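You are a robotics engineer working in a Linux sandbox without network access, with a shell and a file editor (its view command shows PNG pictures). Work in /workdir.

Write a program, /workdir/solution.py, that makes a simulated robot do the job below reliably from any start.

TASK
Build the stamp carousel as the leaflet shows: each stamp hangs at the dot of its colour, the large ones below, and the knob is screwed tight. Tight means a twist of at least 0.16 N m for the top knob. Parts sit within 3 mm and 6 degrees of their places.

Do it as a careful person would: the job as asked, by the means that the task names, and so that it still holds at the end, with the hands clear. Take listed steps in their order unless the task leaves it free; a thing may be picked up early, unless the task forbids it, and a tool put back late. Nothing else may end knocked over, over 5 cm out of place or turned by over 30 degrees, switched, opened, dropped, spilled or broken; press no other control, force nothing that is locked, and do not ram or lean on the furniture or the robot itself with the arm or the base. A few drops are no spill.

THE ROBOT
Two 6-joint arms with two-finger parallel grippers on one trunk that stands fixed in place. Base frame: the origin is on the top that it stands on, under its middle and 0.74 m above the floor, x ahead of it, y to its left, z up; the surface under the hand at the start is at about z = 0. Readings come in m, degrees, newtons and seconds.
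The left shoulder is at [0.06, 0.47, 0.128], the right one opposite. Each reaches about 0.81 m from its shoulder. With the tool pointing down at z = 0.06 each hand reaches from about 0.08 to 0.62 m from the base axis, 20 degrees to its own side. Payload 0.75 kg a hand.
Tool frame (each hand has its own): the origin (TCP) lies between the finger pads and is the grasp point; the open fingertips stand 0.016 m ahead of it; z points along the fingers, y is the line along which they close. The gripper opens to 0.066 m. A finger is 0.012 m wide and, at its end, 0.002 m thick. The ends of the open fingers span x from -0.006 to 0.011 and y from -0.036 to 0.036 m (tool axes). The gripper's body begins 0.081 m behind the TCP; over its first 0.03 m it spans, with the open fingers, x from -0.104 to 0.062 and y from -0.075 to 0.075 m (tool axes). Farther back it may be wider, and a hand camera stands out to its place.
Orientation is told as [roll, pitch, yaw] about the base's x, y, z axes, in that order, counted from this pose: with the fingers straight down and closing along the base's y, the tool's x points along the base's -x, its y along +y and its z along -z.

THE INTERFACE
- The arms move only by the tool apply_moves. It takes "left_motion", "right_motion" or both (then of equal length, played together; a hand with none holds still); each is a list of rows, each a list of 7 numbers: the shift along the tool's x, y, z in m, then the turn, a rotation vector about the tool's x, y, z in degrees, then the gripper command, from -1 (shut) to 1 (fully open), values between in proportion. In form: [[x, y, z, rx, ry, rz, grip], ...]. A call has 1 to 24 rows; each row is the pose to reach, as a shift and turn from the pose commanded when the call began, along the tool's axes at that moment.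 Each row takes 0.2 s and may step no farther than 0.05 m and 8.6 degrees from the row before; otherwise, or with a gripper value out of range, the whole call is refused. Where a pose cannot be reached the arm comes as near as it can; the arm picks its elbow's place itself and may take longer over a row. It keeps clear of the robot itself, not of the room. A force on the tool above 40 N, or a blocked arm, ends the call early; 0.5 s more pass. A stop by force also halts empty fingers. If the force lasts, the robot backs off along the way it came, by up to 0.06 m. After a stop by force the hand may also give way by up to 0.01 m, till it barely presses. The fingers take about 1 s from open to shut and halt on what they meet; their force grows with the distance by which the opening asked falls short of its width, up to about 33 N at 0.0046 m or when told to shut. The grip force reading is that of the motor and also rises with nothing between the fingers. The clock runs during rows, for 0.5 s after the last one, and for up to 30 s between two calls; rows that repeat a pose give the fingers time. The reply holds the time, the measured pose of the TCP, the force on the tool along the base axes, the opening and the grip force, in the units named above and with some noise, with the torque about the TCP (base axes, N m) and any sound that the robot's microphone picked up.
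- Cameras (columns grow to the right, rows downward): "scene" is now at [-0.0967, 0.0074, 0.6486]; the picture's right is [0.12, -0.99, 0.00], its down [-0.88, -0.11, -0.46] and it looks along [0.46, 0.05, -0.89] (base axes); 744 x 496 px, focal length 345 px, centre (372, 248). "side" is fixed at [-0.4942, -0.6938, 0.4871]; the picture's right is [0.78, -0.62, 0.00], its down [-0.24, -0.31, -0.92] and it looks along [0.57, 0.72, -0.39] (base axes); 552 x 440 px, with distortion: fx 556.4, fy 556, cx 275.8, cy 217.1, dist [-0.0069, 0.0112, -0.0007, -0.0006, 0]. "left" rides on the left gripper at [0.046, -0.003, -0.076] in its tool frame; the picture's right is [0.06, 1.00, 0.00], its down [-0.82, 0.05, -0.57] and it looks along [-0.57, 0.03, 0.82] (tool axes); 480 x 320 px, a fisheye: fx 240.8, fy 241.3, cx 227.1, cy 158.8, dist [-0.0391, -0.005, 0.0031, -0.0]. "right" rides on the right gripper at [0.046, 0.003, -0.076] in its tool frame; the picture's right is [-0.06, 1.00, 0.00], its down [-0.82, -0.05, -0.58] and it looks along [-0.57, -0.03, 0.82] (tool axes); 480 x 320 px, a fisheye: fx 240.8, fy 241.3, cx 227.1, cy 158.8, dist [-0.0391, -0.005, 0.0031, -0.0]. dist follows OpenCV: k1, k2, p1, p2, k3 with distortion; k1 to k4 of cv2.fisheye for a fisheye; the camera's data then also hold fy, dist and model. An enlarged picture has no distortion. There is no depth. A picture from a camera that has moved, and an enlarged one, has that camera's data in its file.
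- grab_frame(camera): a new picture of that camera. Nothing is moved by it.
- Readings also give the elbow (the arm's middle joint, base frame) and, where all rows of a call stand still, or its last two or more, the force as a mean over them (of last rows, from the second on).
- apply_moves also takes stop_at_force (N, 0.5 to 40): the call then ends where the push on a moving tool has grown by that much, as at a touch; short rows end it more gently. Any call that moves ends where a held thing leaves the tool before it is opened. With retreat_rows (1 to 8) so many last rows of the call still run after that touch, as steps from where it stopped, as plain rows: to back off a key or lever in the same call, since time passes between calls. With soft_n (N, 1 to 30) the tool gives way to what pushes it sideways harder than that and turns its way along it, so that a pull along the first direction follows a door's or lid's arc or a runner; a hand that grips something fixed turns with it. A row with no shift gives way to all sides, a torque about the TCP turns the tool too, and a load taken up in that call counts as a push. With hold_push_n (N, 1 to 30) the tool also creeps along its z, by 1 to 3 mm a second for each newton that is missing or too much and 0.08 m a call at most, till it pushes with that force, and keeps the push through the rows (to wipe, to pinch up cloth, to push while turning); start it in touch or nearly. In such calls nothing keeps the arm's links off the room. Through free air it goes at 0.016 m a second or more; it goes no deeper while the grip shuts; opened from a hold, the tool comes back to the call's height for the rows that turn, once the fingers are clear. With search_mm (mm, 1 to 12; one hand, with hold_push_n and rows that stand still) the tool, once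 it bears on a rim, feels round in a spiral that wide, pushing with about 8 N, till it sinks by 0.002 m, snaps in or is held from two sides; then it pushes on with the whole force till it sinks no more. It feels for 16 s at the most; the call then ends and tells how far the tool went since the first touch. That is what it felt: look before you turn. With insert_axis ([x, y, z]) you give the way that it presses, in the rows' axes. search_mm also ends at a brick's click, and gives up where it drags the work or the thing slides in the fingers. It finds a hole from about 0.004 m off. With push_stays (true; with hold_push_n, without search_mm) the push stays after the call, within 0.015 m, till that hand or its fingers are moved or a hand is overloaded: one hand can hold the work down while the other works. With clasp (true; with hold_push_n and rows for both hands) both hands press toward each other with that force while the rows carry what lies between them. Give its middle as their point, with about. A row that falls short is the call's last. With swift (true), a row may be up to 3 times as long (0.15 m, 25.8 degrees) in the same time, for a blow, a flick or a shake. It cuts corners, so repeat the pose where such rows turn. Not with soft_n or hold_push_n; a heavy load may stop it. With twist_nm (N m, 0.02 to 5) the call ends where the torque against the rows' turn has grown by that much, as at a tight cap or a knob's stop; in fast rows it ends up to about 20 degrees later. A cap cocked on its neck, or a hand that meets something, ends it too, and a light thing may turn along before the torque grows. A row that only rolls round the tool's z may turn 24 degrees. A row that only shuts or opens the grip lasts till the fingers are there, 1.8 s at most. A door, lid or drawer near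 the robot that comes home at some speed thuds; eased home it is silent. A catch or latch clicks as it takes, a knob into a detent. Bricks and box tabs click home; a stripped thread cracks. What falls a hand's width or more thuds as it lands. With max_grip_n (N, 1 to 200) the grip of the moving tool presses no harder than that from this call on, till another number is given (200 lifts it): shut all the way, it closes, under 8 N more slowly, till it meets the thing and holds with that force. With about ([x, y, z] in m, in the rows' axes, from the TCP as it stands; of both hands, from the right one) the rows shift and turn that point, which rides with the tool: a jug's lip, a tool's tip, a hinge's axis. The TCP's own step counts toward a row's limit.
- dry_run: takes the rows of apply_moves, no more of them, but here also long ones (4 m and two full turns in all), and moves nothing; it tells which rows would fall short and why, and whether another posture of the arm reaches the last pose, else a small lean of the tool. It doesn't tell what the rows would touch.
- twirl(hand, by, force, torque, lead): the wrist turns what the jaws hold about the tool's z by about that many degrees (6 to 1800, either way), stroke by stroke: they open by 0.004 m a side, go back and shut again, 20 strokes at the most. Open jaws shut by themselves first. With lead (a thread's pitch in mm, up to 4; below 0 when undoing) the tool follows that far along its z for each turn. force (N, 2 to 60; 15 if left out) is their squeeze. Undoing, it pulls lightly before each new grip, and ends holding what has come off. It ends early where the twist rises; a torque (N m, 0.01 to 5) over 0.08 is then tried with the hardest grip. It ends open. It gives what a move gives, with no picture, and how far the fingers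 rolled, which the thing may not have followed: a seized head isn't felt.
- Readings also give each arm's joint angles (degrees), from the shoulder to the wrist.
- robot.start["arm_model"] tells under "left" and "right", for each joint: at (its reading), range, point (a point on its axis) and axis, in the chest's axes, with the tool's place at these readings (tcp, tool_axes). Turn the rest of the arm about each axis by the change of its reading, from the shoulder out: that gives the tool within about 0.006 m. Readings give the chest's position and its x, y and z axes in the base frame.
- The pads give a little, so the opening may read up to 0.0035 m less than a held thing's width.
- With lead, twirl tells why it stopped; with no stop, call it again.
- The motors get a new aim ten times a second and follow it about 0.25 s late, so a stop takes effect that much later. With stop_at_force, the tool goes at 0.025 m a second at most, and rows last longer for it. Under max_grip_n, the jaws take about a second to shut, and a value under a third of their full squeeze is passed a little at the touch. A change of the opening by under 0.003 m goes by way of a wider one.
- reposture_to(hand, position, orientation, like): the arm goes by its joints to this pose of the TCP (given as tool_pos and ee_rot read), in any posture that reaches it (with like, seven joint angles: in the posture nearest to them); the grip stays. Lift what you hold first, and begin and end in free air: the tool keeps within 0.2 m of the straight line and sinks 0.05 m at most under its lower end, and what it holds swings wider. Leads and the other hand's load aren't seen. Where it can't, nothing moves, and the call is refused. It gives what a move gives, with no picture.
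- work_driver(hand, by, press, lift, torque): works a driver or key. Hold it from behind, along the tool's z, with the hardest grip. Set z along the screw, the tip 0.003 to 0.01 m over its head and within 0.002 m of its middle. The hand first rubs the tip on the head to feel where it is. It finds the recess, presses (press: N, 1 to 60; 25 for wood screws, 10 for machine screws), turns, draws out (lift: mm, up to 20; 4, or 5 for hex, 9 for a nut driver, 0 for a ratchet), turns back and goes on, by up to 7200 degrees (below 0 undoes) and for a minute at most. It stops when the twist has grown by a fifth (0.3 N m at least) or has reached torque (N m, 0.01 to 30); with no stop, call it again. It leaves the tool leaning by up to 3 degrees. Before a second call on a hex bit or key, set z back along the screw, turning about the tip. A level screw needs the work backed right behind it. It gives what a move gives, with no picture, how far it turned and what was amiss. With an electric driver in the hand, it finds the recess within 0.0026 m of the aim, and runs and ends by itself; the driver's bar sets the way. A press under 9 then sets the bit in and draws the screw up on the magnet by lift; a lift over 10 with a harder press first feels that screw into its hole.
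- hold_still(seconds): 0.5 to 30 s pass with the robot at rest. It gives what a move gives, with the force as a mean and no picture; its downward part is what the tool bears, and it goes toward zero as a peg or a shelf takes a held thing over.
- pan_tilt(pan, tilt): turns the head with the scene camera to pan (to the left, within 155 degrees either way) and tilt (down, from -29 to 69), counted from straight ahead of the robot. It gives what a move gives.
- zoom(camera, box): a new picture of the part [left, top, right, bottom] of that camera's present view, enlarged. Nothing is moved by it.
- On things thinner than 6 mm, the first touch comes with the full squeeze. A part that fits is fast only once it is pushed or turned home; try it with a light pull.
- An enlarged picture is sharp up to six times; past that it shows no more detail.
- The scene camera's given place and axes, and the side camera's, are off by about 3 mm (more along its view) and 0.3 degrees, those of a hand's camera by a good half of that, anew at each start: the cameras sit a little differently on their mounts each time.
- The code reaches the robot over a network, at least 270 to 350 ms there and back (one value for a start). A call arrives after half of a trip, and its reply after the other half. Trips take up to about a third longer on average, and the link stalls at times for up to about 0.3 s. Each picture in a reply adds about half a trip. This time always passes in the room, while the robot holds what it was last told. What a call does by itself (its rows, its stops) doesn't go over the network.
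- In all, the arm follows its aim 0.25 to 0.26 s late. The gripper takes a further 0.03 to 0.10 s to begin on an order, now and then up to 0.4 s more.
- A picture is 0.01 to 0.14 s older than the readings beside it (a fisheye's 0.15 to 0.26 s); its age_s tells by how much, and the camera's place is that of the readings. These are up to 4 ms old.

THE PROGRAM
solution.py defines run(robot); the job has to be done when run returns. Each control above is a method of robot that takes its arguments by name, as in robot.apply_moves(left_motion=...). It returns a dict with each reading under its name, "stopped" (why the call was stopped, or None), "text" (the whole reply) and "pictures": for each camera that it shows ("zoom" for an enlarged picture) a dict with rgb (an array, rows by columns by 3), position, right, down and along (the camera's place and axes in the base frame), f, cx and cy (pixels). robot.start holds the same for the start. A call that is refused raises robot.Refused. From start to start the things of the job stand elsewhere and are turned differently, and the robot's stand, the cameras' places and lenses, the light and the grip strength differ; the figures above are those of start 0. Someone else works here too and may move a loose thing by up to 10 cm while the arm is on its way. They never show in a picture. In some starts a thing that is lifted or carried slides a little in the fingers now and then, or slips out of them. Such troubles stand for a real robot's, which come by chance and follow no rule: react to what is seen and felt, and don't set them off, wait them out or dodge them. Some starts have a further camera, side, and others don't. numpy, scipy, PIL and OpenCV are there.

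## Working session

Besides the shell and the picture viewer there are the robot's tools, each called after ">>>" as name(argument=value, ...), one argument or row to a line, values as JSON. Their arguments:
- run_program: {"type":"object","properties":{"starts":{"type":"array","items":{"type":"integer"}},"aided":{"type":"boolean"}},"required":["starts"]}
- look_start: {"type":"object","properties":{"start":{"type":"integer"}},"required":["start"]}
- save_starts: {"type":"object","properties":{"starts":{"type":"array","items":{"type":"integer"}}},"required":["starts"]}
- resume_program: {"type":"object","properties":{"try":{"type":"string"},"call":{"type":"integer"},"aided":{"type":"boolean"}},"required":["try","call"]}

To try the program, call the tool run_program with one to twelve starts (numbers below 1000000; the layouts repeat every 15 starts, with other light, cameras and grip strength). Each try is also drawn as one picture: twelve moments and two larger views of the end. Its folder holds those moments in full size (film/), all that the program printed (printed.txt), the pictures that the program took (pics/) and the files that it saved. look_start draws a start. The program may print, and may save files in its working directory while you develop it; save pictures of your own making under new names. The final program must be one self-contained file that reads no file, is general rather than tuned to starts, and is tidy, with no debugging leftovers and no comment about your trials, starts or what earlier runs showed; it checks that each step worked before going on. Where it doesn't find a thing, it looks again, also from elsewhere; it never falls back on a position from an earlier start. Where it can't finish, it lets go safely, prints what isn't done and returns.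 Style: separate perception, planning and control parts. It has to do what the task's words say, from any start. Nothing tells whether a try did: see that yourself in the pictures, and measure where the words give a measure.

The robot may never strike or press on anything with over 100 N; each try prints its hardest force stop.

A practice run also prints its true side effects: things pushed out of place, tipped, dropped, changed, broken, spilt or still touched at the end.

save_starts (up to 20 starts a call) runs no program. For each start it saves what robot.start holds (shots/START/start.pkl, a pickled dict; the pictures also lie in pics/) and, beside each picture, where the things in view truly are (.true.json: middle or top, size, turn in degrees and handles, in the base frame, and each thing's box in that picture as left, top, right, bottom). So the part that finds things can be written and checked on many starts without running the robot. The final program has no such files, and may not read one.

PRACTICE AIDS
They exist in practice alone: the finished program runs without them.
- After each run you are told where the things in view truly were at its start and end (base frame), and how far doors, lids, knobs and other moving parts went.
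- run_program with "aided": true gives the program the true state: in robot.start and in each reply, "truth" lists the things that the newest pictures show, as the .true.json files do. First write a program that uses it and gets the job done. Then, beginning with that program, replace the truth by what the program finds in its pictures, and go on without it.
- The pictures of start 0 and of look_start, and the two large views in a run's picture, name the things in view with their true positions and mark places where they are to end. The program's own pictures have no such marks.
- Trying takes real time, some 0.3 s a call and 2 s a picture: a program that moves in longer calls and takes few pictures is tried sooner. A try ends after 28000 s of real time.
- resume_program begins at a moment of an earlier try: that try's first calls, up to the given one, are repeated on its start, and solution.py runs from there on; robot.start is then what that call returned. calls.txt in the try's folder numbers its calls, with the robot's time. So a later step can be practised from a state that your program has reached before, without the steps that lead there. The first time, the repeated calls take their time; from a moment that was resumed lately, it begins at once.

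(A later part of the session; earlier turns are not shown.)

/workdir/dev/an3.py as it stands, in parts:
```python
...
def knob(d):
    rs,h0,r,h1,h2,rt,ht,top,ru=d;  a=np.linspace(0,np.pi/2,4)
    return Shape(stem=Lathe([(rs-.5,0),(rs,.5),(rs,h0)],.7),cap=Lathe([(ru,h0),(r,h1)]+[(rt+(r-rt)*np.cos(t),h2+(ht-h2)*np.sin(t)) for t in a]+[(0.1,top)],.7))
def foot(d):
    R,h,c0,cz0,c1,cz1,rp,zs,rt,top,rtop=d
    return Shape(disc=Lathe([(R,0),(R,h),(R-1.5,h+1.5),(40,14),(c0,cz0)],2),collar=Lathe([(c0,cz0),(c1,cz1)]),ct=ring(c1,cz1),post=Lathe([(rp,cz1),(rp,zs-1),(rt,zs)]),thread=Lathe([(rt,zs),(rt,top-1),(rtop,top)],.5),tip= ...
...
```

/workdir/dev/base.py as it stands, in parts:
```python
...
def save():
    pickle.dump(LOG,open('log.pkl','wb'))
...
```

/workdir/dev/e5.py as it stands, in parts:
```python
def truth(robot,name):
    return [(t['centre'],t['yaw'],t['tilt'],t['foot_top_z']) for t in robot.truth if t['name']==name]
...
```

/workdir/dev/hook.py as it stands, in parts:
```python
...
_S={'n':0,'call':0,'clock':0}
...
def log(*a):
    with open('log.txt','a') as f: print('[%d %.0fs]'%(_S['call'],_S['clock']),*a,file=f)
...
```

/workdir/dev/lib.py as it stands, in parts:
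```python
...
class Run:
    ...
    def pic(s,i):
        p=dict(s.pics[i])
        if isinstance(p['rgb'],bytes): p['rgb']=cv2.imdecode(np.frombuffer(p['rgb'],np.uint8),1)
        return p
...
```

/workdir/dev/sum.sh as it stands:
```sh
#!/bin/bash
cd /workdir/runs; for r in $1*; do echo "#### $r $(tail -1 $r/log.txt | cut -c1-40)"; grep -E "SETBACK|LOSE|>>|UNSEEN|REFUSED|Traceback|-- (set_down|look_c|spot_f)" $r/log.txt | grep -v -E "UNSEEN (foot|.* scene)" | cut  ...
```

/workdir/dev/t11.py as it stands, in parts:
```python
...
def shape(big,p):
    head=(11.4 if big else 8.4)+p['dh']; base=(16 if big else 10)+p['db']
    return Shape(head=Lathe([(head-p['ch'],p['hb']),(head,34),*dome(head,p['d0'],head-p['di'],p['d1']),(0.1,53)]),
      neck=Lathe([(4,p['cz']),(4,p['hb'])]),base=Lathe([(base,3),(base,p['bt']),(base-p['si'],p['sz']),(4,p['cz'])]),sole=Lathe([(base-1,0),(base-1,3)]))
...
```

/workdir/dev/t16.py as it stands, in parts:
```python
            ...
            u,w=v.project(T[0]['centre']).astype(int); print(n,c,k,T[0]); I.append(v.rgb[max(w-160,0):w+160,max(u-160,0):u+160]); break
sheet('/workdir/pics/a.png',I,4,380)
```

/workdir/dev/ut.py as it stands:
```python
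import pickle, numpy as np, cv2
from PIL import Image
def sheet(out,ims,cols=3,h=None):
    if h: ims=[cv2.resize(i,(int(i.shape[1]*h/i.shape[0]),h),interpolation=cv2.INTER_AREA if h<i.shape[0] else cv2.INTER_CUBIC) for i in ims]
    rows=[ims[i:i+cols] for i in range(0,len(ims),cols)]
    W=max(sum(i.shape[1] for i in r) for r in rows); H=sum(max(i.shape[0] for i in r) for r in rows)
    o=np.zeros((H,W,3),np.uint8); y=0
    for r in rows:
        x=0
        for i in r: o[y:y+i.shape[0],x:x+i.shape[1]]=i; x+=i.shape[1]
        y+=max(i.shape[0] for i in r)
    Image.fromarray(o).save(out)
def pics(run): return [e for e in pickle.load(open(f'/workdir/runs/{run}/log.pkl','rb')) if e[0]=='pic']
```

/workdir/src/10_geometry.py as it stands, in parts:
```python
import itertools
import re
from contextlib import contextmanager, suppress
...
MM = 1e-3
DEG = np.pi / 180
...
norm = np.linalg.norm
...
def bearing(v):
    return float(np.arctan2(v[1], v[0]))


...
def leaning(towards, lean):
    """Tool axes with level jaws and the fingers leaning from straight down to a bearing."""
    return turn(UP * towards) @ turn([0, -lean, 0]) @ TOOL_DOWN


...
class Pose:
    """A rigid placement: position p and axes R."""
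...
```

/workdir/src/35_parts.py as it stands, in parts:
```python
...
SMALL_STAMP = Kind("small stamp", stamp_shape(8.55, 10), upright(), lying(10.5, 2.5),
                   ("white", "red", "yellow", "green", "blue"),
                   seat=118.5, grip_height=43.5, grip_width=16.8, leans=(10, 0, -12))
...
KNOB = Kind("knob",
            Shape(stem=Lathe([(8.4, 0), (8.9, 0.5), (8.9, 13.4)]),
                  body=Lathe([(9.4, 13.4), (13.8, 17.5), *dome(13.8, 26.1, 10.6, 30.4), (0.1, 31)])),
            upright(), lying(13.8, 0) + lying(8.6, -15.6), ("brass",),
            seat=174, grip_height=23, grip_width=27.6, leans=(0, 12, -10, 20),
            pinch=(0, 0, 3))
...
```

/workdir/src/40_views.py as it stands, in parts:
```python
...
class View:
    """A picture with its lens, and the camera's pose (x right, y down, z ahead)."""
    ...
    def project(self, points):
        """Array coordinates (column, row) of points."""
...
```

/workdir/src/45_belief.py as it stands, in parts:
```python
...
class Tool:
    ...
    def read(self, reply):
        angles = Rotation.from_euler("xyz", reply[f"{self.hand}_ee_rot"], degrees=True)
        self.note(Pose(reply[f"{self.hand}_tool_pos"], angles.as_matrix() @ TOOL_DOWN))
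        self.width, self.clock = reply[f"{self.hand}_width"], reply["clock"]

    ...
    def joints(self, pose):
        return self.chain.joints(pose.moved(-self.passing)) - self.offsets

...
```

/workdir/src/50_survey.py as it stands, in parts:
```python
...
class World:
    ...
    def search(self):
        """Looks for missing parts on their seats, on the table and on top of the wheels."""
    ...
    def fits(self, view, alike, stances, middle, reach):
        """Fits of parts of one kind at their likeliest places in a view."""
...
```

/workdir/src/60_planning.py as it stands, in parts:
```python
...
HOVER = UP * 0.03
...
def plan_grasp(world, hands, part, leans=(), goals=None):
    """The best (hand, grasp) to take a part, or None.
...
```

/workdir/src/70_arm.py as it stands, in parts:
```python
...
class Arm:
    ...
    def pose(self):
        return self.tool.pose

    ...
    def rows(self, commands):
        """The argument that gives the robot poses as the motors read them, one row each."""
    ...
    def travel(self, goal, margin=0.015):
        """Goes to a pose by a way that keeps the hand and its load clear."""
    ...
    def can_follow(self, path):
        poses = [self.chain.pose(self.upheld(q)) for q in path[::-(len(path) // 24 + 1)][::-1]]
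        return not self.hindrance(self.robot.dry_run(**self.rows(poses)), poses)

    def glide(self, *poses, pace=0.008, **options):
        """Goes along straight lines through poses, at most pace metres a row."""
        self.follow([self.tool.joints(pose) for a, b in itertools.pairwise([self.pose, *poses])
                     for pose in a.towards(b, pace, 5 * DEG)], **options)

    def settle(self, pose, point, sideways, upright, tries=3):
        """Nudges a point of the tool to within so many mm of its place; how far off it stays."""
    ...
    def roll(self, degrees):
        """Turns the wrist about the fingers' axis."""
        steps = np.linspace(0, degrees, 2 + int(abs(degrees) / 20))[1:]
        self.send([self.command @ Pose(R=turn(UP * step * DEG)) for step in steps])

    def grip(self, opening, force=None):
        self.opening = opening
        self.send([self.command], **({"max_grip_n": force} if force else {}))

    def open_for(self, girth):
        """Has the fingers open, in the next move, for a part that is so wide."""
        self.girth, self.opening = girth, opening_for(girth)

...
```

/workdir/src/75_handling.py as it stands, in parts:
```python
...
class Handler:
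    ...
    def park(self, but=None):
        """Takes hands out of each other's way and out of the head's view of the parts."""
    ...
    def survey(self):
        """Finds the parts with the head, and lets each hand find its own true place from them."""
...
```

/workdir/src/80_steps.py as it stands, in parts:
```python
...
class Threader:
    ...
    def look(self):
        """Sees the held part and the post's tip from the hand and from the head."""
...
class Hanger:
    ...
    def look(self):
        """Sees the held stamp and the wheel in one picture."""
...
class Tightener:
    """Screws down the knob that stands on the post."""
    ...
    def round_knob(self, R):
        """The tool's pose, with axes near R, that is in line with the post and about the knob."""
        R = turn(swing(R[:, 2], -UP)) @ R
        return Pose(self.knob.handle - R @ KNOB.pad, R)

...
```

View /workdir/runs/021_start47/film.png

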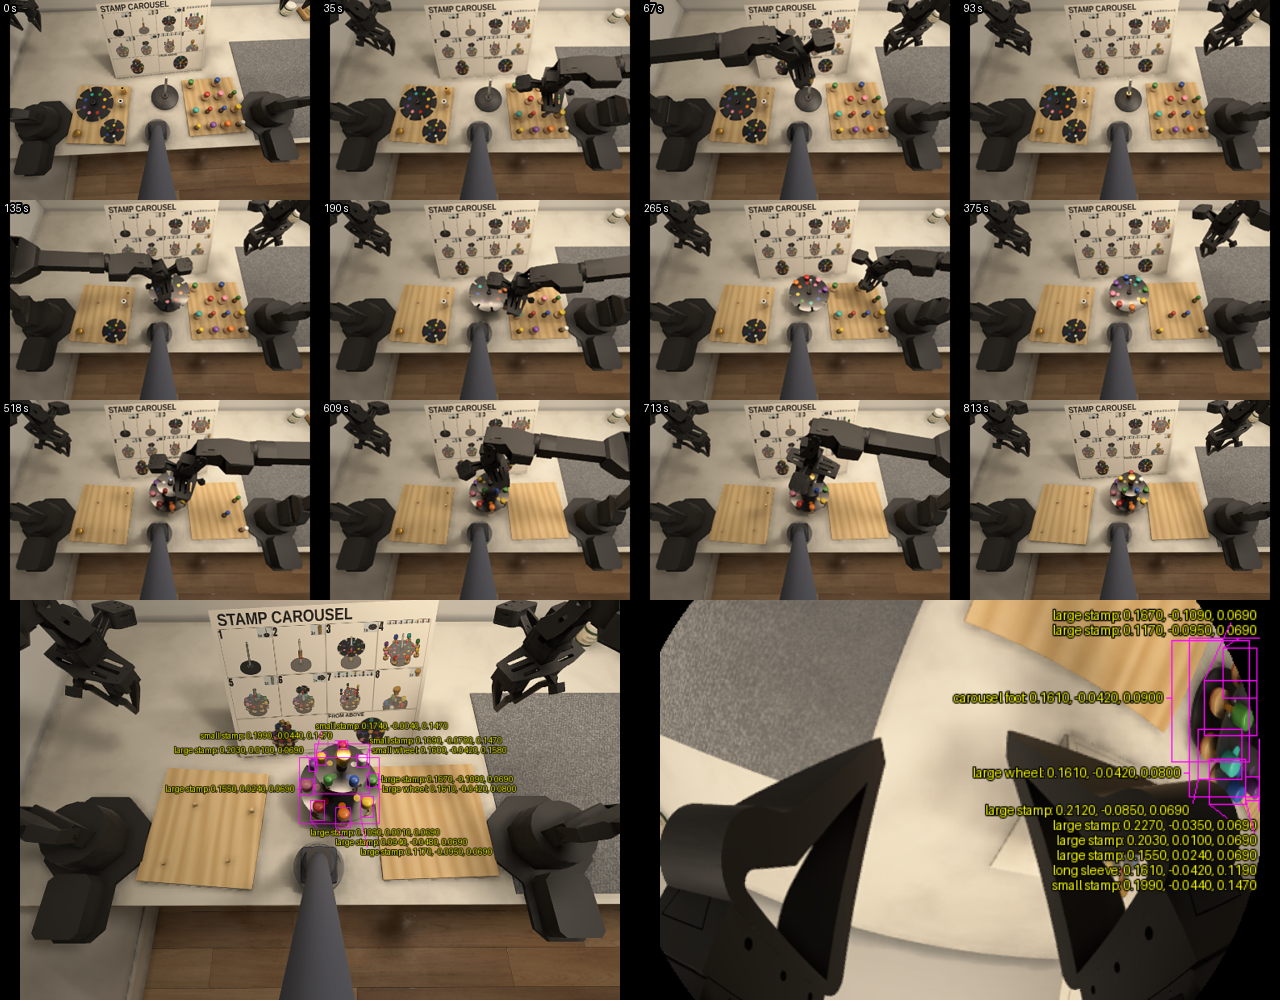

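```bash
cd /workdir && ls runs/021_start47 runs/021_start47/film && dev/sum.sh 021 200 8; df -h . | tail -1; du -sh runs
```

```text
runs/021_start47:
calls.txt
film
film.png
log.txt
pics
printed.txt
rec.pkl
solution.py

runs/021_start47/film:
00_0s.png
01_35s.png
02_67s.png
03_93s.png
04_135s.png
05_190s.png
06_265s.png
07_375s.png
08_518s.png
09_609s.png
10_713s.png
11_813s.png
#### 021_start41 [512 814s] cpu 96.035382916
#### 021_start42 [525 813s] cpu 100.820492719
#### 021_start43 [528 787s] cpu 102.167318889
#### 021_start44 [545 814s] cpu 105.54135429
[431 631s]   >> apply_moves left hand out of reach, approached as far as the arm can: row 4 (row 4: the arm would meet the robot's body; short by 0.006 m and 0.0 degrees)
[432 632s] SETBACK the left arm falls short (row 4: the arm would meet the robot's body; short by 0.006 m and 0.0 degrees)
#### 021_start45 [543 811s] cpu 98.851395526
#### 021_start46 [552 821s] cpu 97.823246265
#### 021_start47 [557 813s] cpu 97.596589364
#### 021_start48 [548 841s] cpu 97.411518819
#### 021_start49 [524 840s] cpu 102.814159911
[118 191s]     UNSEEN blue large stamp right
[118 191s]   LOSE blue large stamp [ 193.4 -274.6    8. ] tilt 0.0 yaw -0.0 
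[118 191s] SETBACK the blue large stamp is not where it was
#### 021_start50 [524 829s] cpu 102.053836325
[149 242s]   LOSE purple large stamp [  27.4 -211.2    8. ] tilt 0.0 yaw 0.0 
/dev/vda        252G  6.5G   75G   8% /
5.0G	runs
```

```bash
cd /workdir && cp solution.py old/solution_021.py && ls runs/021_start47/pics | tail -4; tail -8 runs/021_start47/calls.txt | cut -c1-200; for r in runs/021*; do echo $r $(grep -E "roll 3 " $r/log.txt | tail -5 | awk '{print $6}') '|' $(grep "seen knob" $r/log.txt | tail -1 | cut -c1-80); done; sed -n 1,40p dev/lib.py
```

```text
589_zoom.json
589_zoom.png
601_zoom.json
601_zoom.png
550 801.6 s apply_moves
551 802.6 s apply_moves
552 803.6 s apply_moves
553 804.6 s apply_moves
554 805.8 s apply_moves
555 807.4 s apply_moves
556 808.1 s dry_run
557 812.7 s apply_moves
runs/021_start41 0.30 0.26 0.37 0.37 0.47 | [498 792s] seen knob right [150.2 -16.7 169.6] tilt 0.5 yaw -0.5
runs/021_start42 0.26 0.30 0.31 0.39 0.43 | [514 796s] seen knob right [141.5 -20.1 169.9] tilt 0.9 yaw -0.2
runs/021_start43 0.33 0.36 0.39 0.40 0.44 | [515 769s] seen knob left [135.4 8.5 169. ] tilt 0.9 yaw -0.5
runs/021_start44 0.27 0.32 0.37 0.42 0.41 | [530 794s] seen knob left [167. 14. 169.4] tilt 0.9 yaw -0.4
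runs/021_start45 0.30 0.29 0.37 0.45 0.44 | [532 794s] seen knob right [148.1 -24.9 169.2] tilt 0.5 yaw -0.3
runs/021_start46 0.31 0.28 0.36 0.41 0.39 | [540 803s] seen knob right [139.8 -6.9 169.8] tilt 0.7 yaw -0.5
runs/021_start47 0.14 0.15 0.39 0.44 0.45 | [548 798s] seen knob right [156.7 -43.4 169.5] tilt 0.9 yaw -1.8
runs/021_start48 0.32 0.37 0.39 0.41 0.46 | [530 815s] seen knob left [130.5 19. 169.5] tilt 0.9 yaw 0.0
runs/021_start49 0.34 0.35 0.37 0.41 0.44 | [511 820s] seen knob left [148.7 24.5 169.2] tilt 0.9 yaw -0.2
runs/021_start50 0.32 0.33 0.37 0.40 0.40 | [512 811s] seen knob left [142.6 8.7 169.2] tilt 0.7 yaw -0.1
import sys,glob,pickle
sys.path.insert(0,'/workdir/dev')
for _f in sorted(glob.glob('/workdir/src/*.py')): exec(compile(open(_f).read(),_f,'exec'))
from ut import *
np.set_printoptions(suppress=True,linewidth=200,precision=2)
def draw(view,fits,s=1,gamma=0.7):
    im=(255*(view.rgb/255.)**gamma).astype(np.uint8)
    im=cv2.resize(im,None,fx=s,fy=s,interpolation=cv2.INTER_CUBIC)
    for f in fits if isinstance(fits,list) else [fits]:
        o=f.outline if isinstance(f,Fit) else f
        if o is None: continue
        off,sure=o.offsets(view,2) if len(o) else (np.zeros(0),)*2; h=(abs(off)<1.3)*np.minimum(1,2*sure)
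        for (u,v),k in zip((o.pixels+.5)*s-.5,h):
            cv2.circle(im,(int(round(u*16)),int(round(v*16))),10,(0,255,0) if k>.5 else (255,0,0),-1,cv2.LINE_AA,4)
    return im
def _un(x):
    if isinstance(x,dict):
        k=x.get('_')
        if k=='Pose': return Pose(x['p'],x['R'])
        if k=='Shape': return hand_shape(x['w']) if 'w' in x else PEG if x['n']=='PEG' else MAST[int(x['n'][4:])][0] if x['n'].startswith('MAST') else globals().get(x['n']).shape
        if k=='Fingers': return Fingers(x['w'])
        if k=='obj':
            o=object.__new__(globals()[x['c']]); o.__dict__.update(_un(x['d'])); return o
        return {a:_un(b) for a,b in x.items()}
    if isinstance(x,(list,tuple)): return type(x)(_un(y) for y in x)
    return x
class Run:
    def __init__(s,name):
        s.dir=sorted(glob.glob(f'/workdir/runs/*{name}'))[-1]; s.pics={}; s.fits={}; s.calls={}; s.moves=[]; s.other=[]; s.kw={}
        with open(s.dir+'/rec.pkl','rb') as f:
            while True:
                try: e=pickle.load(f)
                except Exception: break
                if e[0]=='start': s.start=e[1]; s.pics.update({'s'+k:p for k,p in e[1].get('pictures',{}).items()})
                elif e[0]=='pic': s.pics[e[1]]=e[3]; s.kw[e[1]]=e[2]
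                elif e[0]=='fit': s.fits[e[1]]=e[2:]
                elif e[0]=='call': s.calls[e[1]]=e[2:]
                elif e[0]=='move': s.moves.append(_un(e[1:]))
                else: s.other.append(_un(e))
    def pic(s,i):
```

```bash
cd /workdir/dev && cat > audit.py <<'E'
import sys,glob,re
from lib import *
ims=[]
for d in sorted(glob.glob(f'/workdir/runs/{sys.argv[1]}*')):
    R=Run(d.split('/')[-1]); L=open(d+'/log.txt').read()
    for w in ('large','small'):
        m=re.findall(r'\[(\d+) \d+s\] == inspect '+w,L)
        if not m: continue
        c=int(m[-1]); k=[k for k in R.kw if k>c and R.kw[k]['camera']=='scene'][0]
        p=R.pic(k); im=p['rgb']; h,wd=im.shape[:2]
        f=[f for f in R.fits.values() if f[0]==k][-1]
        v=View(p); v.pose=Pose(f[1]['p'],f[1]['R']); c0=f[3]['p']+[0,0,.012]; u=v.project(c0); r=int((0.088 if w=='large' else 0.056)*v.focal[0]/norm(c0-v.pose.p))
        im=cv2.getRectSubPix(im,(2*r,2*r),tuple(map(float,u))); im=cv2.resize(im,(330,330),interpolation=cv2.INTER_CUBIC)
        im=(255*(im/255.)**.8).astype(np.uint8); cv2.putText(im,d[-2:],(3,18),0,.6,(0,255,255),2); ims.append(im)
while len(ims)%5: ims.append(ims[0]*0)
from PIL import Image
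Image.fromarray(np.vstack([np.hstack(ims[i:i+5]) for i in range(0,len(ims),5)])).save('/workdir/pics/a.png')
E
python3 audit.py 021
```

```text
(no output)
```

View /workdir/pics/a.png

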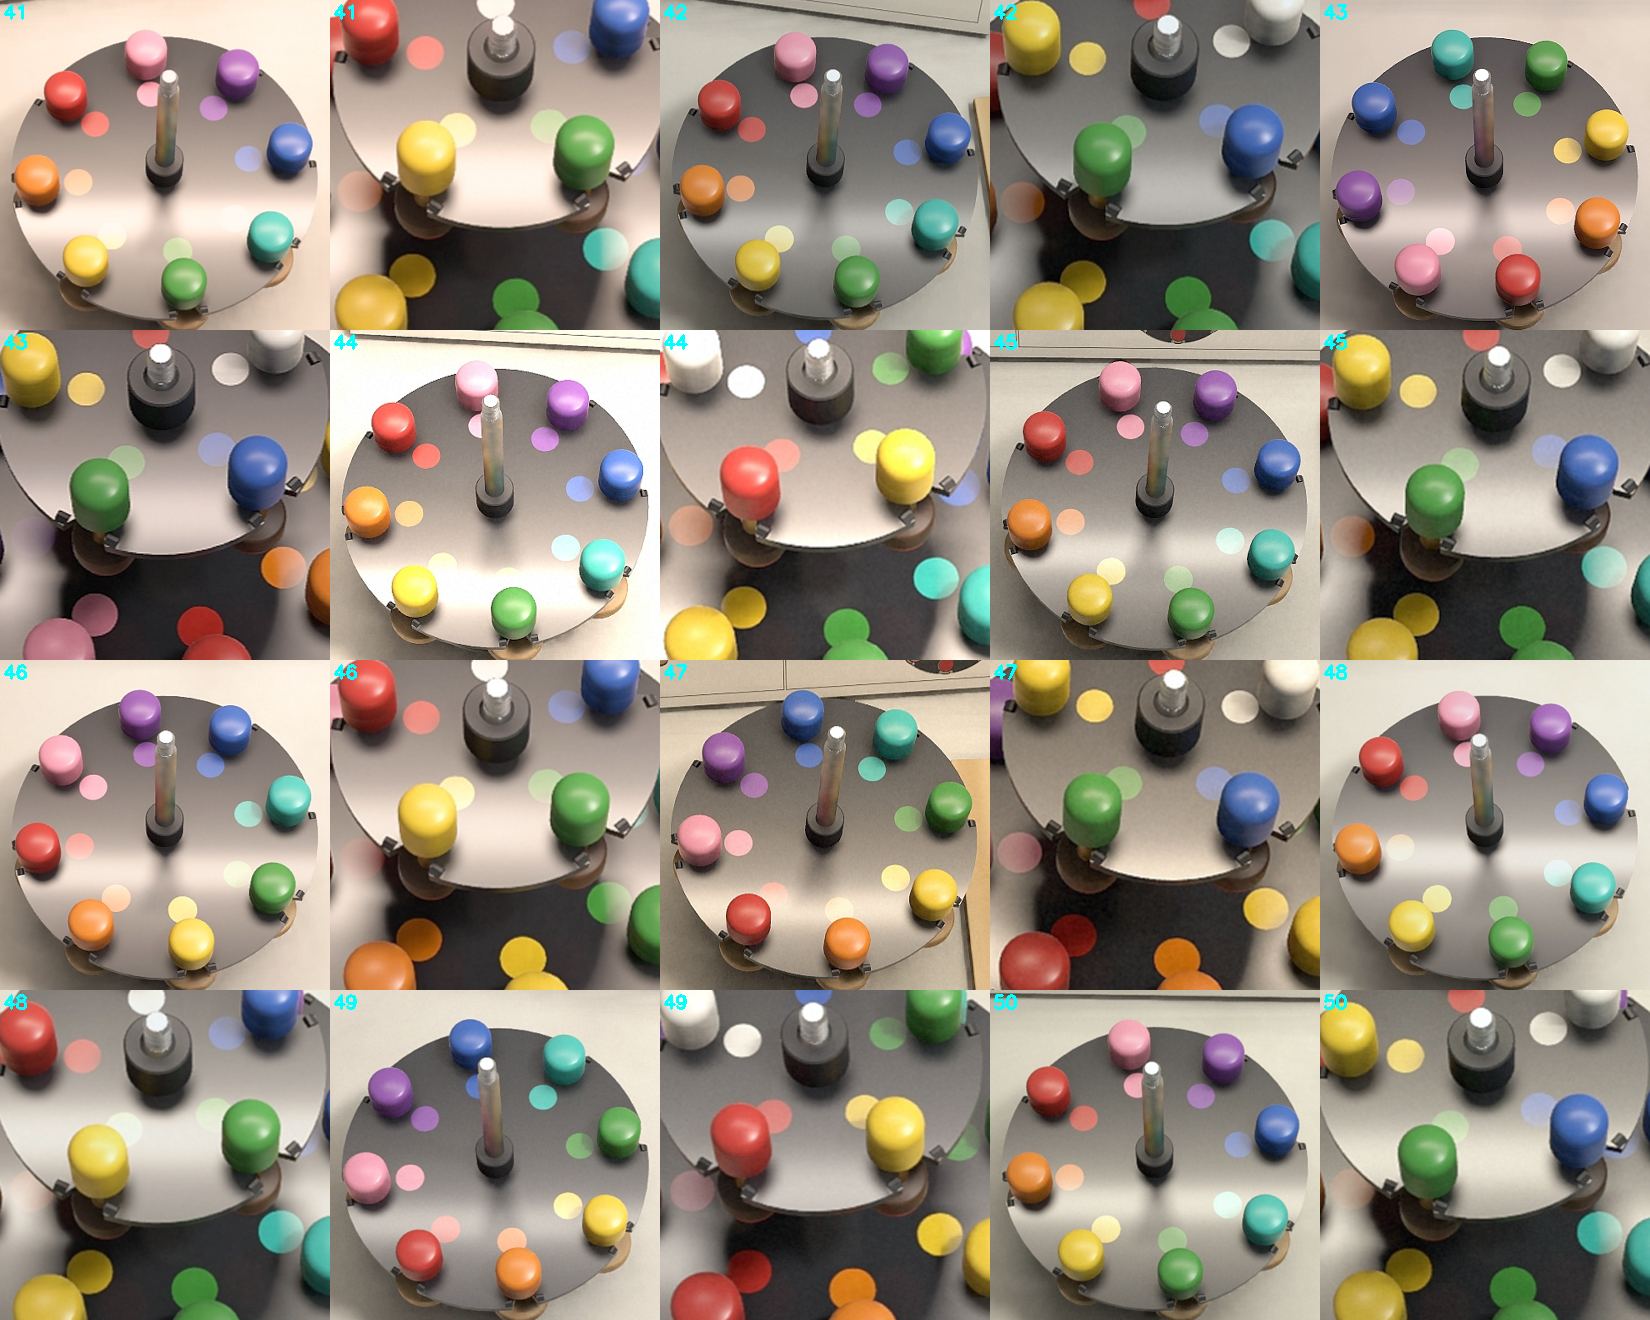

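```bash
cd /workdir && cat dev/resume.py; grep "==" runs/021_start46/log.txt | tail -3; cat > dev/e11.py <<'E'


def experiment(job):
    t=Tightener(job.handler); arm,knob=t.arm,t.knob
    axes = leaning(bearing(knob.handle - arm.chain.shoulder), 0)
    arm.open_for(KNOB.grip_width * MM)
    arm.travel(t.round_knob(axes) + HOVER); t.look()
    arm.glide(t.round_knob(axes)); arm.roll(40); t.look()
    arm.settle(t.round_knob(arm.pose.R), KNOB.pad, 1.0, 1.5)
    def go(n):
        out=[]
        for k in range(n):
            arm.roll(-1.5); out.append('%.2f(%.1f,%s)'%(arm.twist,arm.tool.q[5]/DEG,_S['robot'].truth[0]['yaw'] if _S['robot'].truth else ''))
        return ' '.join(out)
    print('free',go(6))
    arm.grip(0,30)
    print('undo',go(26))
E
./mk dev/e11.py
```

```text
from lib import *
import base64
r=Run(sys.argv[1]); c=int(sys.argv[2]); s=[e for e in r.other if e[0]=='state' and e[1]==c][0]
open('/workdir/solution.py','a').write('\n_CALL=%d\n_STATE=%r\n'%(c,base64.b64encode(s[2])))
[449 669s] == tighten
[550 815s] == finish
[552 821s] == end
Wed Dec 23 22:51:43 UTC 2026
```

```bash
cd /workdir/dev && python3 resume.py 021_start46 552
```

```text
(no output)
```

>>> resume_program(
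  try="021_start46",
  call=552,
  aided=true,
)

```text
start 46: the program ran to its end; ended at 868 s after 42 calls; force stops 0; side effects: sc knob is still touched; picture: runs/022_start46/film.png
truly, at the start (base frame, m): carousel foot middle [0.138, -0.006, 0.09], turned -77.0 degrees; short sleeve middle [0.201, 0.15, 0.032], turned -83.0 degrees; large wheel middle [0.131, 0.268, 0.018], turned -58.0 degrees; large stamp middle [0.137, -0.222, 0.035], turned -91.0 degrees; large stamp middle [0.006, -0.279, 0.035], turned -91.0 degrees; large stamp middle [0.071, -0.338, 0.035], turned -91.0 degrees; large stamp middle [0.202, -0.164, 0.035], turned -91.0 degrees; large stamp middle [0.072, -0.163, 0.035], turned -91.0 degrees; large stamp middle [0.201, -0.281, 0.035], turned -91.0 degrees; large stamp middle [0.007, -0.221, 0.035], turned -91.0 degrees; large stamp middle [0.136, -0.281, 0.035], turned -91.0 degrees; long sleeve middle [0.14, 0.141, 0.037], turned -83.0 degrees; small wheel middle [0.025, 0.161, 0.018], turned -58.0 degrees; small stamp middle [0.006, -0.338, 0.035], turned -91.0 degrees; small stamp middle [0.072, -0.221, 0.035], turned -91.0 degrees; small stamp middle [0.007, -0.162, 0.035], turned -91.0 degrees
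truly, at the end (base frame, m): carousel foot middle [0.139, -0.007, 0.09], turned -77.0 degrees; short sleeve middle [0.139, -0.007, 0.046], turned -99.0 degrees; large wheel middle [0.139, -0.007, 0.08], turned -169.0 degrees; large stamp middle [0.126, 0.06, 0.069], turned 92.0 degrees; large stamp middle [0.083, 0.032, 0.069], turned 105.0 degrees; large stamp middle [0.072, -0.019, 0.069], turned 65.0 degrees; large stamp middle [0.102, -0.062, 0.069], turned -73.0 degrees; large stamp middle [0.151, -0.073, 0.069], turned -102.0 degrees; large stamp middle [0.194, -0.043, 0.069], turned -23.0 degrees; large stamp middle [0.205, 0.006, 0.069], turned -26.0 degrees; large stamp middle [0.177, 0.049, 0.069], turned 46.0 degrees; long sleeve middle [0.139, -0.007, 0.119], turned -107.0 degrees; small wheel middle [0.138, -0.007, 0.158], turned 94.0 degrees; small stamp middle [0.178, -0.003, 0.147], turned 18.0 degrees; small stamp middle [0.147, 0.032, 0.147], turned 118.0 degrees; small stamp middle [0.106, 0.014, 0.147], turned 175.0 degrees
free -0.13(41.0,-78.0) -0.07(39.1,-78.0) -0.09(38.0,-78.0) -0.11(36.5,-78.0) -0.11(34.7,-78.0) -0.10(33.2,-78.0)
undo -0.24(32.2,-78.0) -0.29(30.7,-78.0) -0.31(29.3,-78.0) -0.38(28.1,-78.0) -0.35(26.4,-78.0) -0.36(24.8,-78.0) -0.37(23.4,-78.0) -0.30(21.7,-78.0) -0.36(20.3,-78.0) -0.28(18.9,-78.0) -0.30(17.4,-78.0) -0.22(15.8,-78.0) -0.23(14.3,-78.0) -0.23(12.8,-78.0) -0.19(10.9,-78.0) -0.14(9.5,-78.0) -0.12(7.9,-78.0) -0.13(6.4,-78.0) -0.13(4.8,-77.0) -0.15(3.5,-77.0) -0.17(2.2,-77.0) -0.14(0.7,-77.0) -0.10(-1.2,-77.0) -0.11(-2.5,-77.0) -0.14(-3.9,-77.0) -0.13(-5.5,-77.0)
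```

```bash
cd /workdir && awk 'length>100 {print FILENAME": "$0}' src/*.py; dev/lg 021_start44 425 440 200
```

```text
src/35_parts.py:              for x, y, a, b in ((49.5, -100.5, 34, 34), (204, 152, 13.5, 21), (204, 50.5, 13.5, 21))]
src/35_parts.py:     """Stances of a round part on its side, its origin at height mm, its top end dip degrees down."""
src/35_parts.py:                   body=Lathe([(9.4, 13.4), (13.8, 17.5), *dome(13.8, 26.1, 10.6, 30.4), (0.1, 31)])),
src/40_views.py:         """(score, shift in pixels) for the shifts that lay this outline best on a field of edges."""
src/50_survey.py:     peaks = (score >= cv2.dilate(score, np.ones((9, 9)))) & (abs(grid - flat(middle)) < reach).all(2)
src/50_survey.py:     """A thing of the job. It is lost, loose on the table, held by a hand, or fitted to its bearer."""
src/50_survey.py:     TILES = [np.array([x, y, 0.0]) for x in (0.11, -0.03, 0.36) for y in (0, -0.24, 0.24, -0.48, 0.48)]
src/60_planning.py:         """The cost of nearing joint limits, a straight joint, the room behind or a barred posture."""
src/70_arm.py:         """The angles to command so that joints that move in the sense of drive come to rest at q."""
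src/75_handling.py:         """Looks for missing parts with the head; if none of the wanted shows, with the hands too."""
src/80_steps.py:         arm.glide(arm.pose + 0.02 * back + UP * 0.01, arm.pose + 0.05 * back + UP * 0.035, pace=0.012)
src/90_job.py:         print("Not done: " + "; ".join(left) if left else "The carousel is built and the knob is tight.")
[425 617s]       fit 438 scene FOOT 1 share 0.84 n 101 [-0.1  0.5 -0.1] [-0. -0.  0.] chi 0 0.2s
[425 617s]       fit 439 scene FOOT 1 share 0.84 n 101 [-0.1  0.6 -0.1] [-0. -0.  0.] chi 0 0.1s
[425 617s]     seen foot scene [168.5  13.5   0.2] tilt 0.1 yaw -0.0 
[425 617s]       fit 452 scene SMALL_WHEEL 1 share 0.91 n 296 [-0.7  0.1  1.6] [-0.1 -0.3 -0. ] chi 1 0.1s
[425 617s]     seen small wheel scene [168.5  13.7 148.2] tilt 0.1 yaw -66.1 
[425 617s]       fit 468 scene LARGE_WHEEL 1 share 0.88 n 253 [-0.5 -0.   0.7] [ 0.  -0.1  0. ] chi 0 0.2s
[425 617s]     seen large wheel scene [168.4  13.6  70.4] tilt 0.2 yaw -125.9 
[426 617s]     stock kn:469 0.98/106
[427 617s]     stock whsm:470 0.93/63 resm:471 0.95/104 yesm:472 0.97/101 grsm:473 1.00/68 blsm:474 0.97/70
[427 617s] == start_knob
[427 617s]   -- take left knob 
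[427 617s]     route [[286.0, 362.0, 182.0], [9.0, 298.0, 88.0]] worst [0.0, 0.0, 1.3] 0.4s
[429 628s]     travel left [ 20. 337.  63.] miss [-0.8 -0.1  2. ] q [-104.  -27.  150.   -2.   68.  -12.] F [-1.9, -5.5, 0.5] w 42.4
[430 628s]       fit 475 left KNOB 1 share 0.78 n 69 [-0.2  1.2 -0.5] [ 0.3 -0.3 -0. ] chi 2 0.1s
[430 628s]       fit 476 left KNOB 1 share 0.89 n 78 [-0.3  1.5 -0.4] [0.9 0.  0. ] chi 1 0.1s
[430 628s]     seen knob left [ 20.2 341.7   8. ] tilt 0.0 yaw -0.0 
[431 631s]   >> apply_moves left hand out of reach, approached as far as the arm can: row 4 (row 4: the arm would meet the robot's body; short by 0.006 m and 0.0 degrees)
[432 632s] SETBACK the left arm falls short (row 4: the arm would meet the robot's body; short by 0.006 m and 0.0 degrees)
[433 633s]     glide miss [ 0.4  2.  -1.2] F [-1.1, 0.5, -3.9] w 42.4
[433 633s] == recover
[433 633s]     route [[9.0, 301.0, 118.0], [286.0, 364.0, 180.0]] worst [0.1, 0.0, 0.0] 0.4s
[435 638s]     travel left [286. 364. 180.] miss [ 0.5  1.2 -0.8] q [-25. -20. 120.   0.  82.  -1.] F [-4.5, 2.5, -3.1] w 42.4
[437 639s]       fit 477 scene FOOT 1 share 0.87 n 102 [ 0.   0.  -0.1] [-0. -0.  0.] chi 0 0.2s
[437 639s]     seen foot scene [168.5  13.5   0.2] tilt 0.1 yaw -0.0 
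[437 639s]       fit 490 scene SMALL_WHEEL 1 share 0.93 n 302 [-0.7 -0.   1.4] [-0.1 -0.2  0. ] chi 0 0.1s
[437 639s]     seen small wheel scene [168.5  13.6 148.2] tilt 0.1 yaw -66.2 
[437 639s]       fit 506 scene LARGE_WHEEL 1 share 0.88 n 252 [-0.4 -0.   0.6] [ 0. -0.  0.] chi 0 0.1s
[437 639s]     seen large wheel scene [168.4  13.6  70.4] tilt 0.2 yaw -125.9 
[438 639s]     stock kn:507 0.91/99
[438 639s] == start_knob
[438 639s]   -- take left knob 
[438 639s]     route [[288.0, 365.0, 180.0], [20.0, 341.0, 89.0]] worst [0.0, 0.1, 1.3] 0.5s
```

```bash
cd /workdir/runs && python3 - <<'E'
import glob,re,numpy as np
D={}
for f in sorted(glob.glob('0[12]*/log.txt')):
    s=int(f.split('start')[1].split('/')[0]); L=open(f).read()
    a=re.search(r'found knob fit \d+ [\d.]+ \[([^\]]*)\]',L); b=re.search(r'found white small stamp fit \d+ [\d.]+ \[([^\]]*)\]',L)
    if a and b: D.setdefault(s%15,[]).append(np.r_[np.array(a[1].split(),float)[:2],np.array(b[1].split(),float)[:2],len(re.findall("SETBACK.*robot's body",L))])
for k in sorted(D):
    m=np.mean(D[k],0); print(k,len(D[k]),'knob',(m[:2]-[60,470]).round(),'white',(m[2:4]-[60,-470]).round(),'body setbacks',[int(x[4]) for x in D[k]])
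E
cd ..; dev/lg 021_start44 440 447 200
```

```text
0 4 knob [ -54. -148.] white [-48. 121.] body setbacks [0, 0, 0, 0]
1 4 knob [ -66. -177.] white [-53. 130.] body setbacks [0, 0, 0, 0]
2 4 knob [ -47. -147.] white [-42. 130.] body setbacks [0, 0, 0, 0]
3 4 knob [ -61. -165.] white [-41. 143.] body setbacks [0, 0, 0, 0]
4 3 knob [ -47. -138.] white [-67. 142.] body setbacks [0, 0, 0]
5 3 knob [ -55. -144.] white [-36. 140.] body setbacks [0, 0, 0]
6 2 knob [ -50. -157.] white [-44. 127.] body setbacks [0, 0]
7 2 knob [ -61. -157.] white [-45. 141.] body setbacks [0, 0]
8 2 knob [ -52. -167.] white [-52. 135.] body setbacks [0, 1]
9 3 knob [ -56. -163.] white [-46. 122.] body setbacks [0, 0, 0]
10 2 knob [ -54. -177.] white [-33. 122.] body setbacks [0, 0]
11 2 knob [ -53. -168.] white [-62. 145.] body setbacks [0, 0]
12 2 knob [ -45. -128.] white [-40. 122.] body setbacks [1, 0]
13 2 knob [ -50. -134.] white [-41. 125.] body setbacks [0, 0]
14 2 knob [ -46. -128.] white [-46. 122.] body setbacks [0, 1]
[442 658s]     travel left [ 20. 341.  64.] miss [ 0.1 -2.9  1.7] q [-102.  -18.  145.   -3.   74.  171.] F [0.3, -1.5, 2.6] w 42.4
[443 658s]       fit 508 left KNOB 1 share 0.79 n 86 [-0.4 -1.8  0.1] [-0.4 -0.2  0. ] chi 2 0.1s
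[443 658s]       fit 509 left KNOB 1 share 0.79 n 86 [-0.4 -1.8  0.1] [-0.4 -0.2 -0. ] chi 0 0.0s
[443 658s]     seen knob left [ 20.  341.    7.9] tilt 0.0 yaw 0.0 
[444 660s]     glide miss [-0.6 -2.5  0.7] F [0.3, -1.7, 3.1] w 42.4
[447 663s]     settle 3 [-0.2 -1.   0.5] trim [-0.01 -0.09  0.07 -0.04  0.06 -0.04]
```

```bash
cd /workdir/dev && sed -n 40,70p lib.py; cat t7.py | head -30; cat > t20.py <<'E'
from lib import *
import re
seen=set()
for d in sorted(glob.glob('/workdir/runs/0[12]*'))[::-1]:
    s=int(d.split('start')[1])%15
    if s in seen or not os.path.exists(d+'/log.txt'): continue
    L=open(d+'/log.txt').read(); out=[]
    ms=[re.search(r'-- take \w+ '+n+r'.*?\[(\d+) \d+s\]     grip \(0, 25',L,re.S) for n in ('white small','knob')]
    if not all(ms): continue
    R=Run(d.split('/')[-1]); seen.add(s)
    for m,h,y in zip(ms,('right','left'),(-470,470)):
        out.append((np.array(R.calls[int(m[1])][2][h+'_tool_pos'])*1e3-[60,y,0]).round())
    print(s,d[-11:],*out)
E
sed -i 's/^import re/import re,os/' t20.py; python3 t20.py
```

```text
    def pic(s,i):
        p=dict(s.pics[i])
        if isinstance(p['rgb'],bytes): p['rgb']=cv2.imdecode(np.frombuffer(p['rgb'],np.uint8),1)
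        return p
    def fit(s,n):
        i,vp,things,guess,cov,screens,pose,share,a,k=_un(s.fits[n])
        v=View(s.pic(i)); v.pose=vp
        return v,things,guess,cov,screens,pose
    def overlay(s,n,scale=1,refit=False):
        v,things,guess,cov,screens,pose=s.fit(n)
        if refit: pose=fit_pose(v,things,guess,cov,screens).pose
        o=Outline(v,[(a,pose@b,*c) for a,b,*c in things],screens)
        if len(o):
            off,sure=o.offsets(v,2); f=Fit(pose,cov,o,np.zeros(6),None,(abs(off)<1.3)*np.minimum(1,2*sure))
        else: f=Fit(pose,cov,o)
        im=draw(v,f,scale)
        if v.size[0]==480: im=im[::-1,::-1].copy()
        cv2.putText(im,'%d @%s %.2f'%(n,s.fits[n][0],f.share),(3,16),0,.55,(0,255,255),2); return im
def state(run,call):
    import io,zlib
    class U(pickle.Unpickler):
        def persistent_load(s,x): return None if x=='robot' else eval(x)
    r=run if isinstance(run,Run) else Run(run)
    e=[e for e in r.other if e[0]=='state' and e[1]==call][0]
    j=U(io.BytesIO(zlib.decompress(e[2]))).load()
    for t in j.world.tools.values(): t.__dict__.setdefault('barred',[])
    return j
from lib import *
import time
def why(P,pose):
    q=P.tool.joints(pose); pts=P.tool.pose_at(q)(P.skin)
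    g=[(gaps(pts,[s]).min(),np.round(s[1].p*1e3)) for s in P.solids]; g=min(g,key=lambda x:x[0])
    read=P.chain.pose(q)(P.hand)-flat(P.chain.shoulder)
    return 'q %s strain %.1f gap %.1f %s z %.1f own %.0f'%(np.round(q/DEG),P.strain(q),g[0]*1e3,g[1],pts[:,2].min()*1e3,P.BASE.gap(read).min()*1e3)
if __name__=='__main__':
  for n,c,nm in (('017_start16',161,'pink large'),('017_start28',284,'red large'),('017_start32',438,'white small')):
    j=state(n,c); w=j.world; part=[p for p in w.kit if p.name.startswith(nm)][0]
    part.local=part.local+UP*((25.3 if 'large' in nm else 18.5)*MM-part.pose.p[2]); print(n,part.pose.p,part.pose.axis)
    for hand in ('right',):
        P=Planner(w,hand,opening_for(part),ignoring=[part,*w.tools.values()],margin=.008)
        for d,pose in grasps(part,0,()):
            P2=Planner(w,hand,opening_for(part),part,pose.inv()@part.pose,list(w.tools.values()))
            g=P2.best_goal(j.handler.spots)
            print(hand,'lean %.0f'%(180-pose.tilt/DEG),'cost %.1f'%P.cost(pose,pose+HOVER),why(P,pose),'| on %.1f'%g[0],why(P2,carrying(P2.grasp,Pose(g[2]),g[1])))
5 021_start50 [-36. 137.  64.] [ -52. -144.   33.]
4 021_start49 [-70. 146.  62.] [ -49. -138.   35.]
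3 021_start48 [-43. 153.  61.] [ -66. -164.   34.]
2 021_start47 [-56. 140.  60.] [ -59. -148.   35.]
1 021_start46 [-56. 143.  64.] [ -59. -173.   34.]
0 021_start45 [-48. 122.  59.] [ -52. -148.   33.]
14 021_start44 [-48. 126.  62.] [ -38. -123.   34.]
13 021_start43 [-64. 138.  59.] [ -57. -137.   32.]
12 021_start42 [-41. 134.  59.] [ -54. -131.   35.]
11 021_start41 [-50. 138.  60.] [ -52. -168.   33.]
9 017_start24 [-53. 128.  61.] [ -57. -161.   33.]
10 016_start25 [-17. 126.  63.] [ -51. -170.   33.]
8 016_start23 [-40. 132.  63.] [ -44. -171.   32.]
7 016_start22 [-44. 152.  62.] [ -60. -160.   33.]
6 016_start21 [-38. 131.  64.] [ -61. -165.   34.]
```

```bash
cd /workdir && cat > dev/e12.py <<'E'


def experiment(job):
    H=job.handler; w=job.world; H.survey(); H.park()
    for part,hand,sg in ((w.knob,'left',1),(w.small_wheel.stamps[0],'right',-1)):
        for p in w.kit:
            if p.bearer and p is not part: p.lost=not(hand=='right' and p in w.small_wheel.stamps)
        part.lost=False
        arm=H.arms[hand]; kind=part.kind; home=part.local
        for y in (130,124,120,116,112,108):
            arm.tool.barred=[]
            part.local=home+[0,sg*(470-y)*MM-home.p[1],0]; out=[]
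            for k in range(6):
                direct=plan_grasp(w,[hand],part,kind.leans,[(0,w.foot.pose([0,0,.19] if sg>0 else [0,-.07,.17]))])
                plan=direct or plan_grasp(w,H.arms,part,(*kind.leans,25,45,-25),H.spots) or plan_grasp(w,H.arms,part)
                if not plan: out.append('none'); break
                g=plan[1]; arm.open_for(g.width); arm.grip(arm.opening)
                q=arm.tool.joints(g.pose); ok=arm.can_follow([arm.tool.joints(g.poised),q])
                out.append('%s read %.0f lean %.0f roll %.0f %s'%('D' if direct else 'F',470-abs(arm.chain.pose(q).p[1])*1e3,180-g.pose.tilt/DEG,q[5]/DEG,ok))
                if ok: break
            print(part.name,y,out)
E
./mk dev/e12.py
```

```text
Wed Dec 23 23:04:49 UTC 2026
```

>>> run_program(
  starts=[0],
  aided=true,
)

```text
start 0: the program ran to its end; ended at 87 s after 59 calls; force stops 0; side effects: none; picture: runs/023_start0/film.png
truly, at the start (base frame, m): carousel foot middle [0.144, -0.024, 0.09], turned -67.0 degrees; short sleeve middle [0.198, 0.158, 0.032], turned -89.0 degrees; large wheel middle [0.141, 0.283, 0.018], turned -64.0 degrees; large stamp middle [0.138, -0.228, 0.035], turned -88.0 degrees; large stamp middle [0.01, -0.291, 0.035], turned -88.0 degrees; large stamp middle [0.077, -0.347, 0.035], turned -88.0 degrees; large stamp middle [0.201, -0.168, 0.035], turned -88.0 degrees; large stamp middle [0.071, -0.172, 0.035], turned -88.0 degrees; large stamp middle [0.205, -0.285, 0.035], turned -88.0 degrees; large stamp middle [0.008, -0.232, 0.035], turned -88.0 degrees; large stamp middle [0.14, -0.287, 0.035], turned -88.0 degrees; long sleeve middle [0.137, 0.155, 0.037], turned -89.0 degrees; small wheel middle [0.024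, 0.187, 0.018], turned -64.0 degrees; small stamp middle [0.012, -0.349, 0.035], turned -88.0 degrees; small stamp middle [0.073, -0.23, 0.035], turned -88.0 degrees; small stamp middle [0.006, -0.174, 0.035], turned -88.0 degrees
truly, at the end (base frame, m): carousel foot middle [0.144, -0.024, 0.09], turned -67.0 degrees; short sleeve middle [0.198, 0.158, 0.032], turned -89.0 degrees; large wheel middle [0.141, 0.283, 0.018], turned -64.0 degrees; large stamp middle [0.138, -0.228, 0.035], turned -88.0 degrees; large stamp middle [0.01, -0.291, 0.035], turned -88.0 degrees; large stamp middle [0.077, -0.347, 0.035], turned -88.0 degrees; large stamp middle [0.201, -0.168, 0.035], turned -88.0 degrees; large stamp middle [0.071, -0.172, 0.035], turned -88.0 degrees; large stamp middle [0.205, -0.285, 0.035], turned -88.0 degrees; large stamp middle [0.008, -0.232, 0.035], turned -88.0 degrees; large stamp middle [0.14, -0.287, 0.035], turned -88.0 degrees; long sleeve middle [0.137, 0.155, 0.037], turned -89.0 degrees; small wheel middle [0.024, 0.187, 0.018], turned -64.0 degrees; small stamp middle [0.012, -0.349, 0.035], turned -88.0 degrees; small stamp middle [0.073, -0.23, 0.035], turned -88.0 degrees; small stamp middle [0.006, -0.174, 0.035], turned -88.0 degrees
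knob 130 ['D read 130 lean 10 roll -20 False', 'D read 130 lean 10 roll -10 True']
knob 124 ['D read 127 lean 10 roll -20 False', 'D read 124 lean 20 roll 166 False', 'D read 127 lean 10 roll -9 True']
knob 120 ['D read 120 lean 20 roll 166 False', 'D read 123 lean 10 roll -20 False', 'D read 123 lean 10 roll -9 True']
knob 116 ['D read 116 lean 20 roll 166 False', 'D read 119 lean 10 roll -19 False', 'F read 117 lean 25 roll 168 False', 'none']
knob 112 ['none']
knob 108 ['none']
white small stamp 130 ['D read 132 lean 12 roll 9 True']
white small stamp 124 ['D read 126 lean 12 roll 9 True']
white small stamp 120 ['D read 125 lean 12 roll 9 True']
white small stamp 116 ['D read 121 lean 12 roll 9 True']
white small stamp 112 ['D read 117 lean 12 roll 9 False', 'D read 117 lean 12 roll 18 False', 'F read 119 lean 25 roll 12 False', 'F read 119 lean 25 roll 6 False', 'none']
white small stamp 108 ['none']
```

```bash
cd /workdir && cat > dev/e13.py <<'E'


def experiment(job):
    H=job.handler; w=job.world; H.park(); R=_S['robot']; res=[]
    for kind,hand,sg,z in ((KNOB,'left',1,.031),(SMALL_STAMP,'right',-1,.0515)):
        arm=H.arms[hand]
        for extra in (15,7):
            arm.grip((kind.grip_width+extra)*MM); arm.grip(arm.opening)
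            for yaw in (0,15,-15,90,165,180,195):
                out=[]
                for lean in (0,12,25,40,55):
                    ln=-lean if abs(yaw)<50 else lean
                    Rm=leaning((-sg*90+yaw)*DEG,ln*DEG); ds=np.arange(140,93,-2)
                    poses=[Pose(np.array([.012,sg*(.47-d*MM),z])-Rm@(np.array([2.4,0,10.5])*MM),Rm) for d in ds]
                    t=R._r.dry_run(**arm.rows(poses))['text']
                    m=re.search(r"\(row (\d+): ([^;]*)",t)
                    out.append('%3d%s'%(ds[int(m[1])-1],'b' if 'body' in m[2] else '?') if m else ' ok ')
                print(kind.name,extra,'yaw %4d'%yaw,*out)
    print(t[:600])
E
./mk dev/e13.py
```

```text
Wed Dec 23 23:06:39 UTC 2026
```

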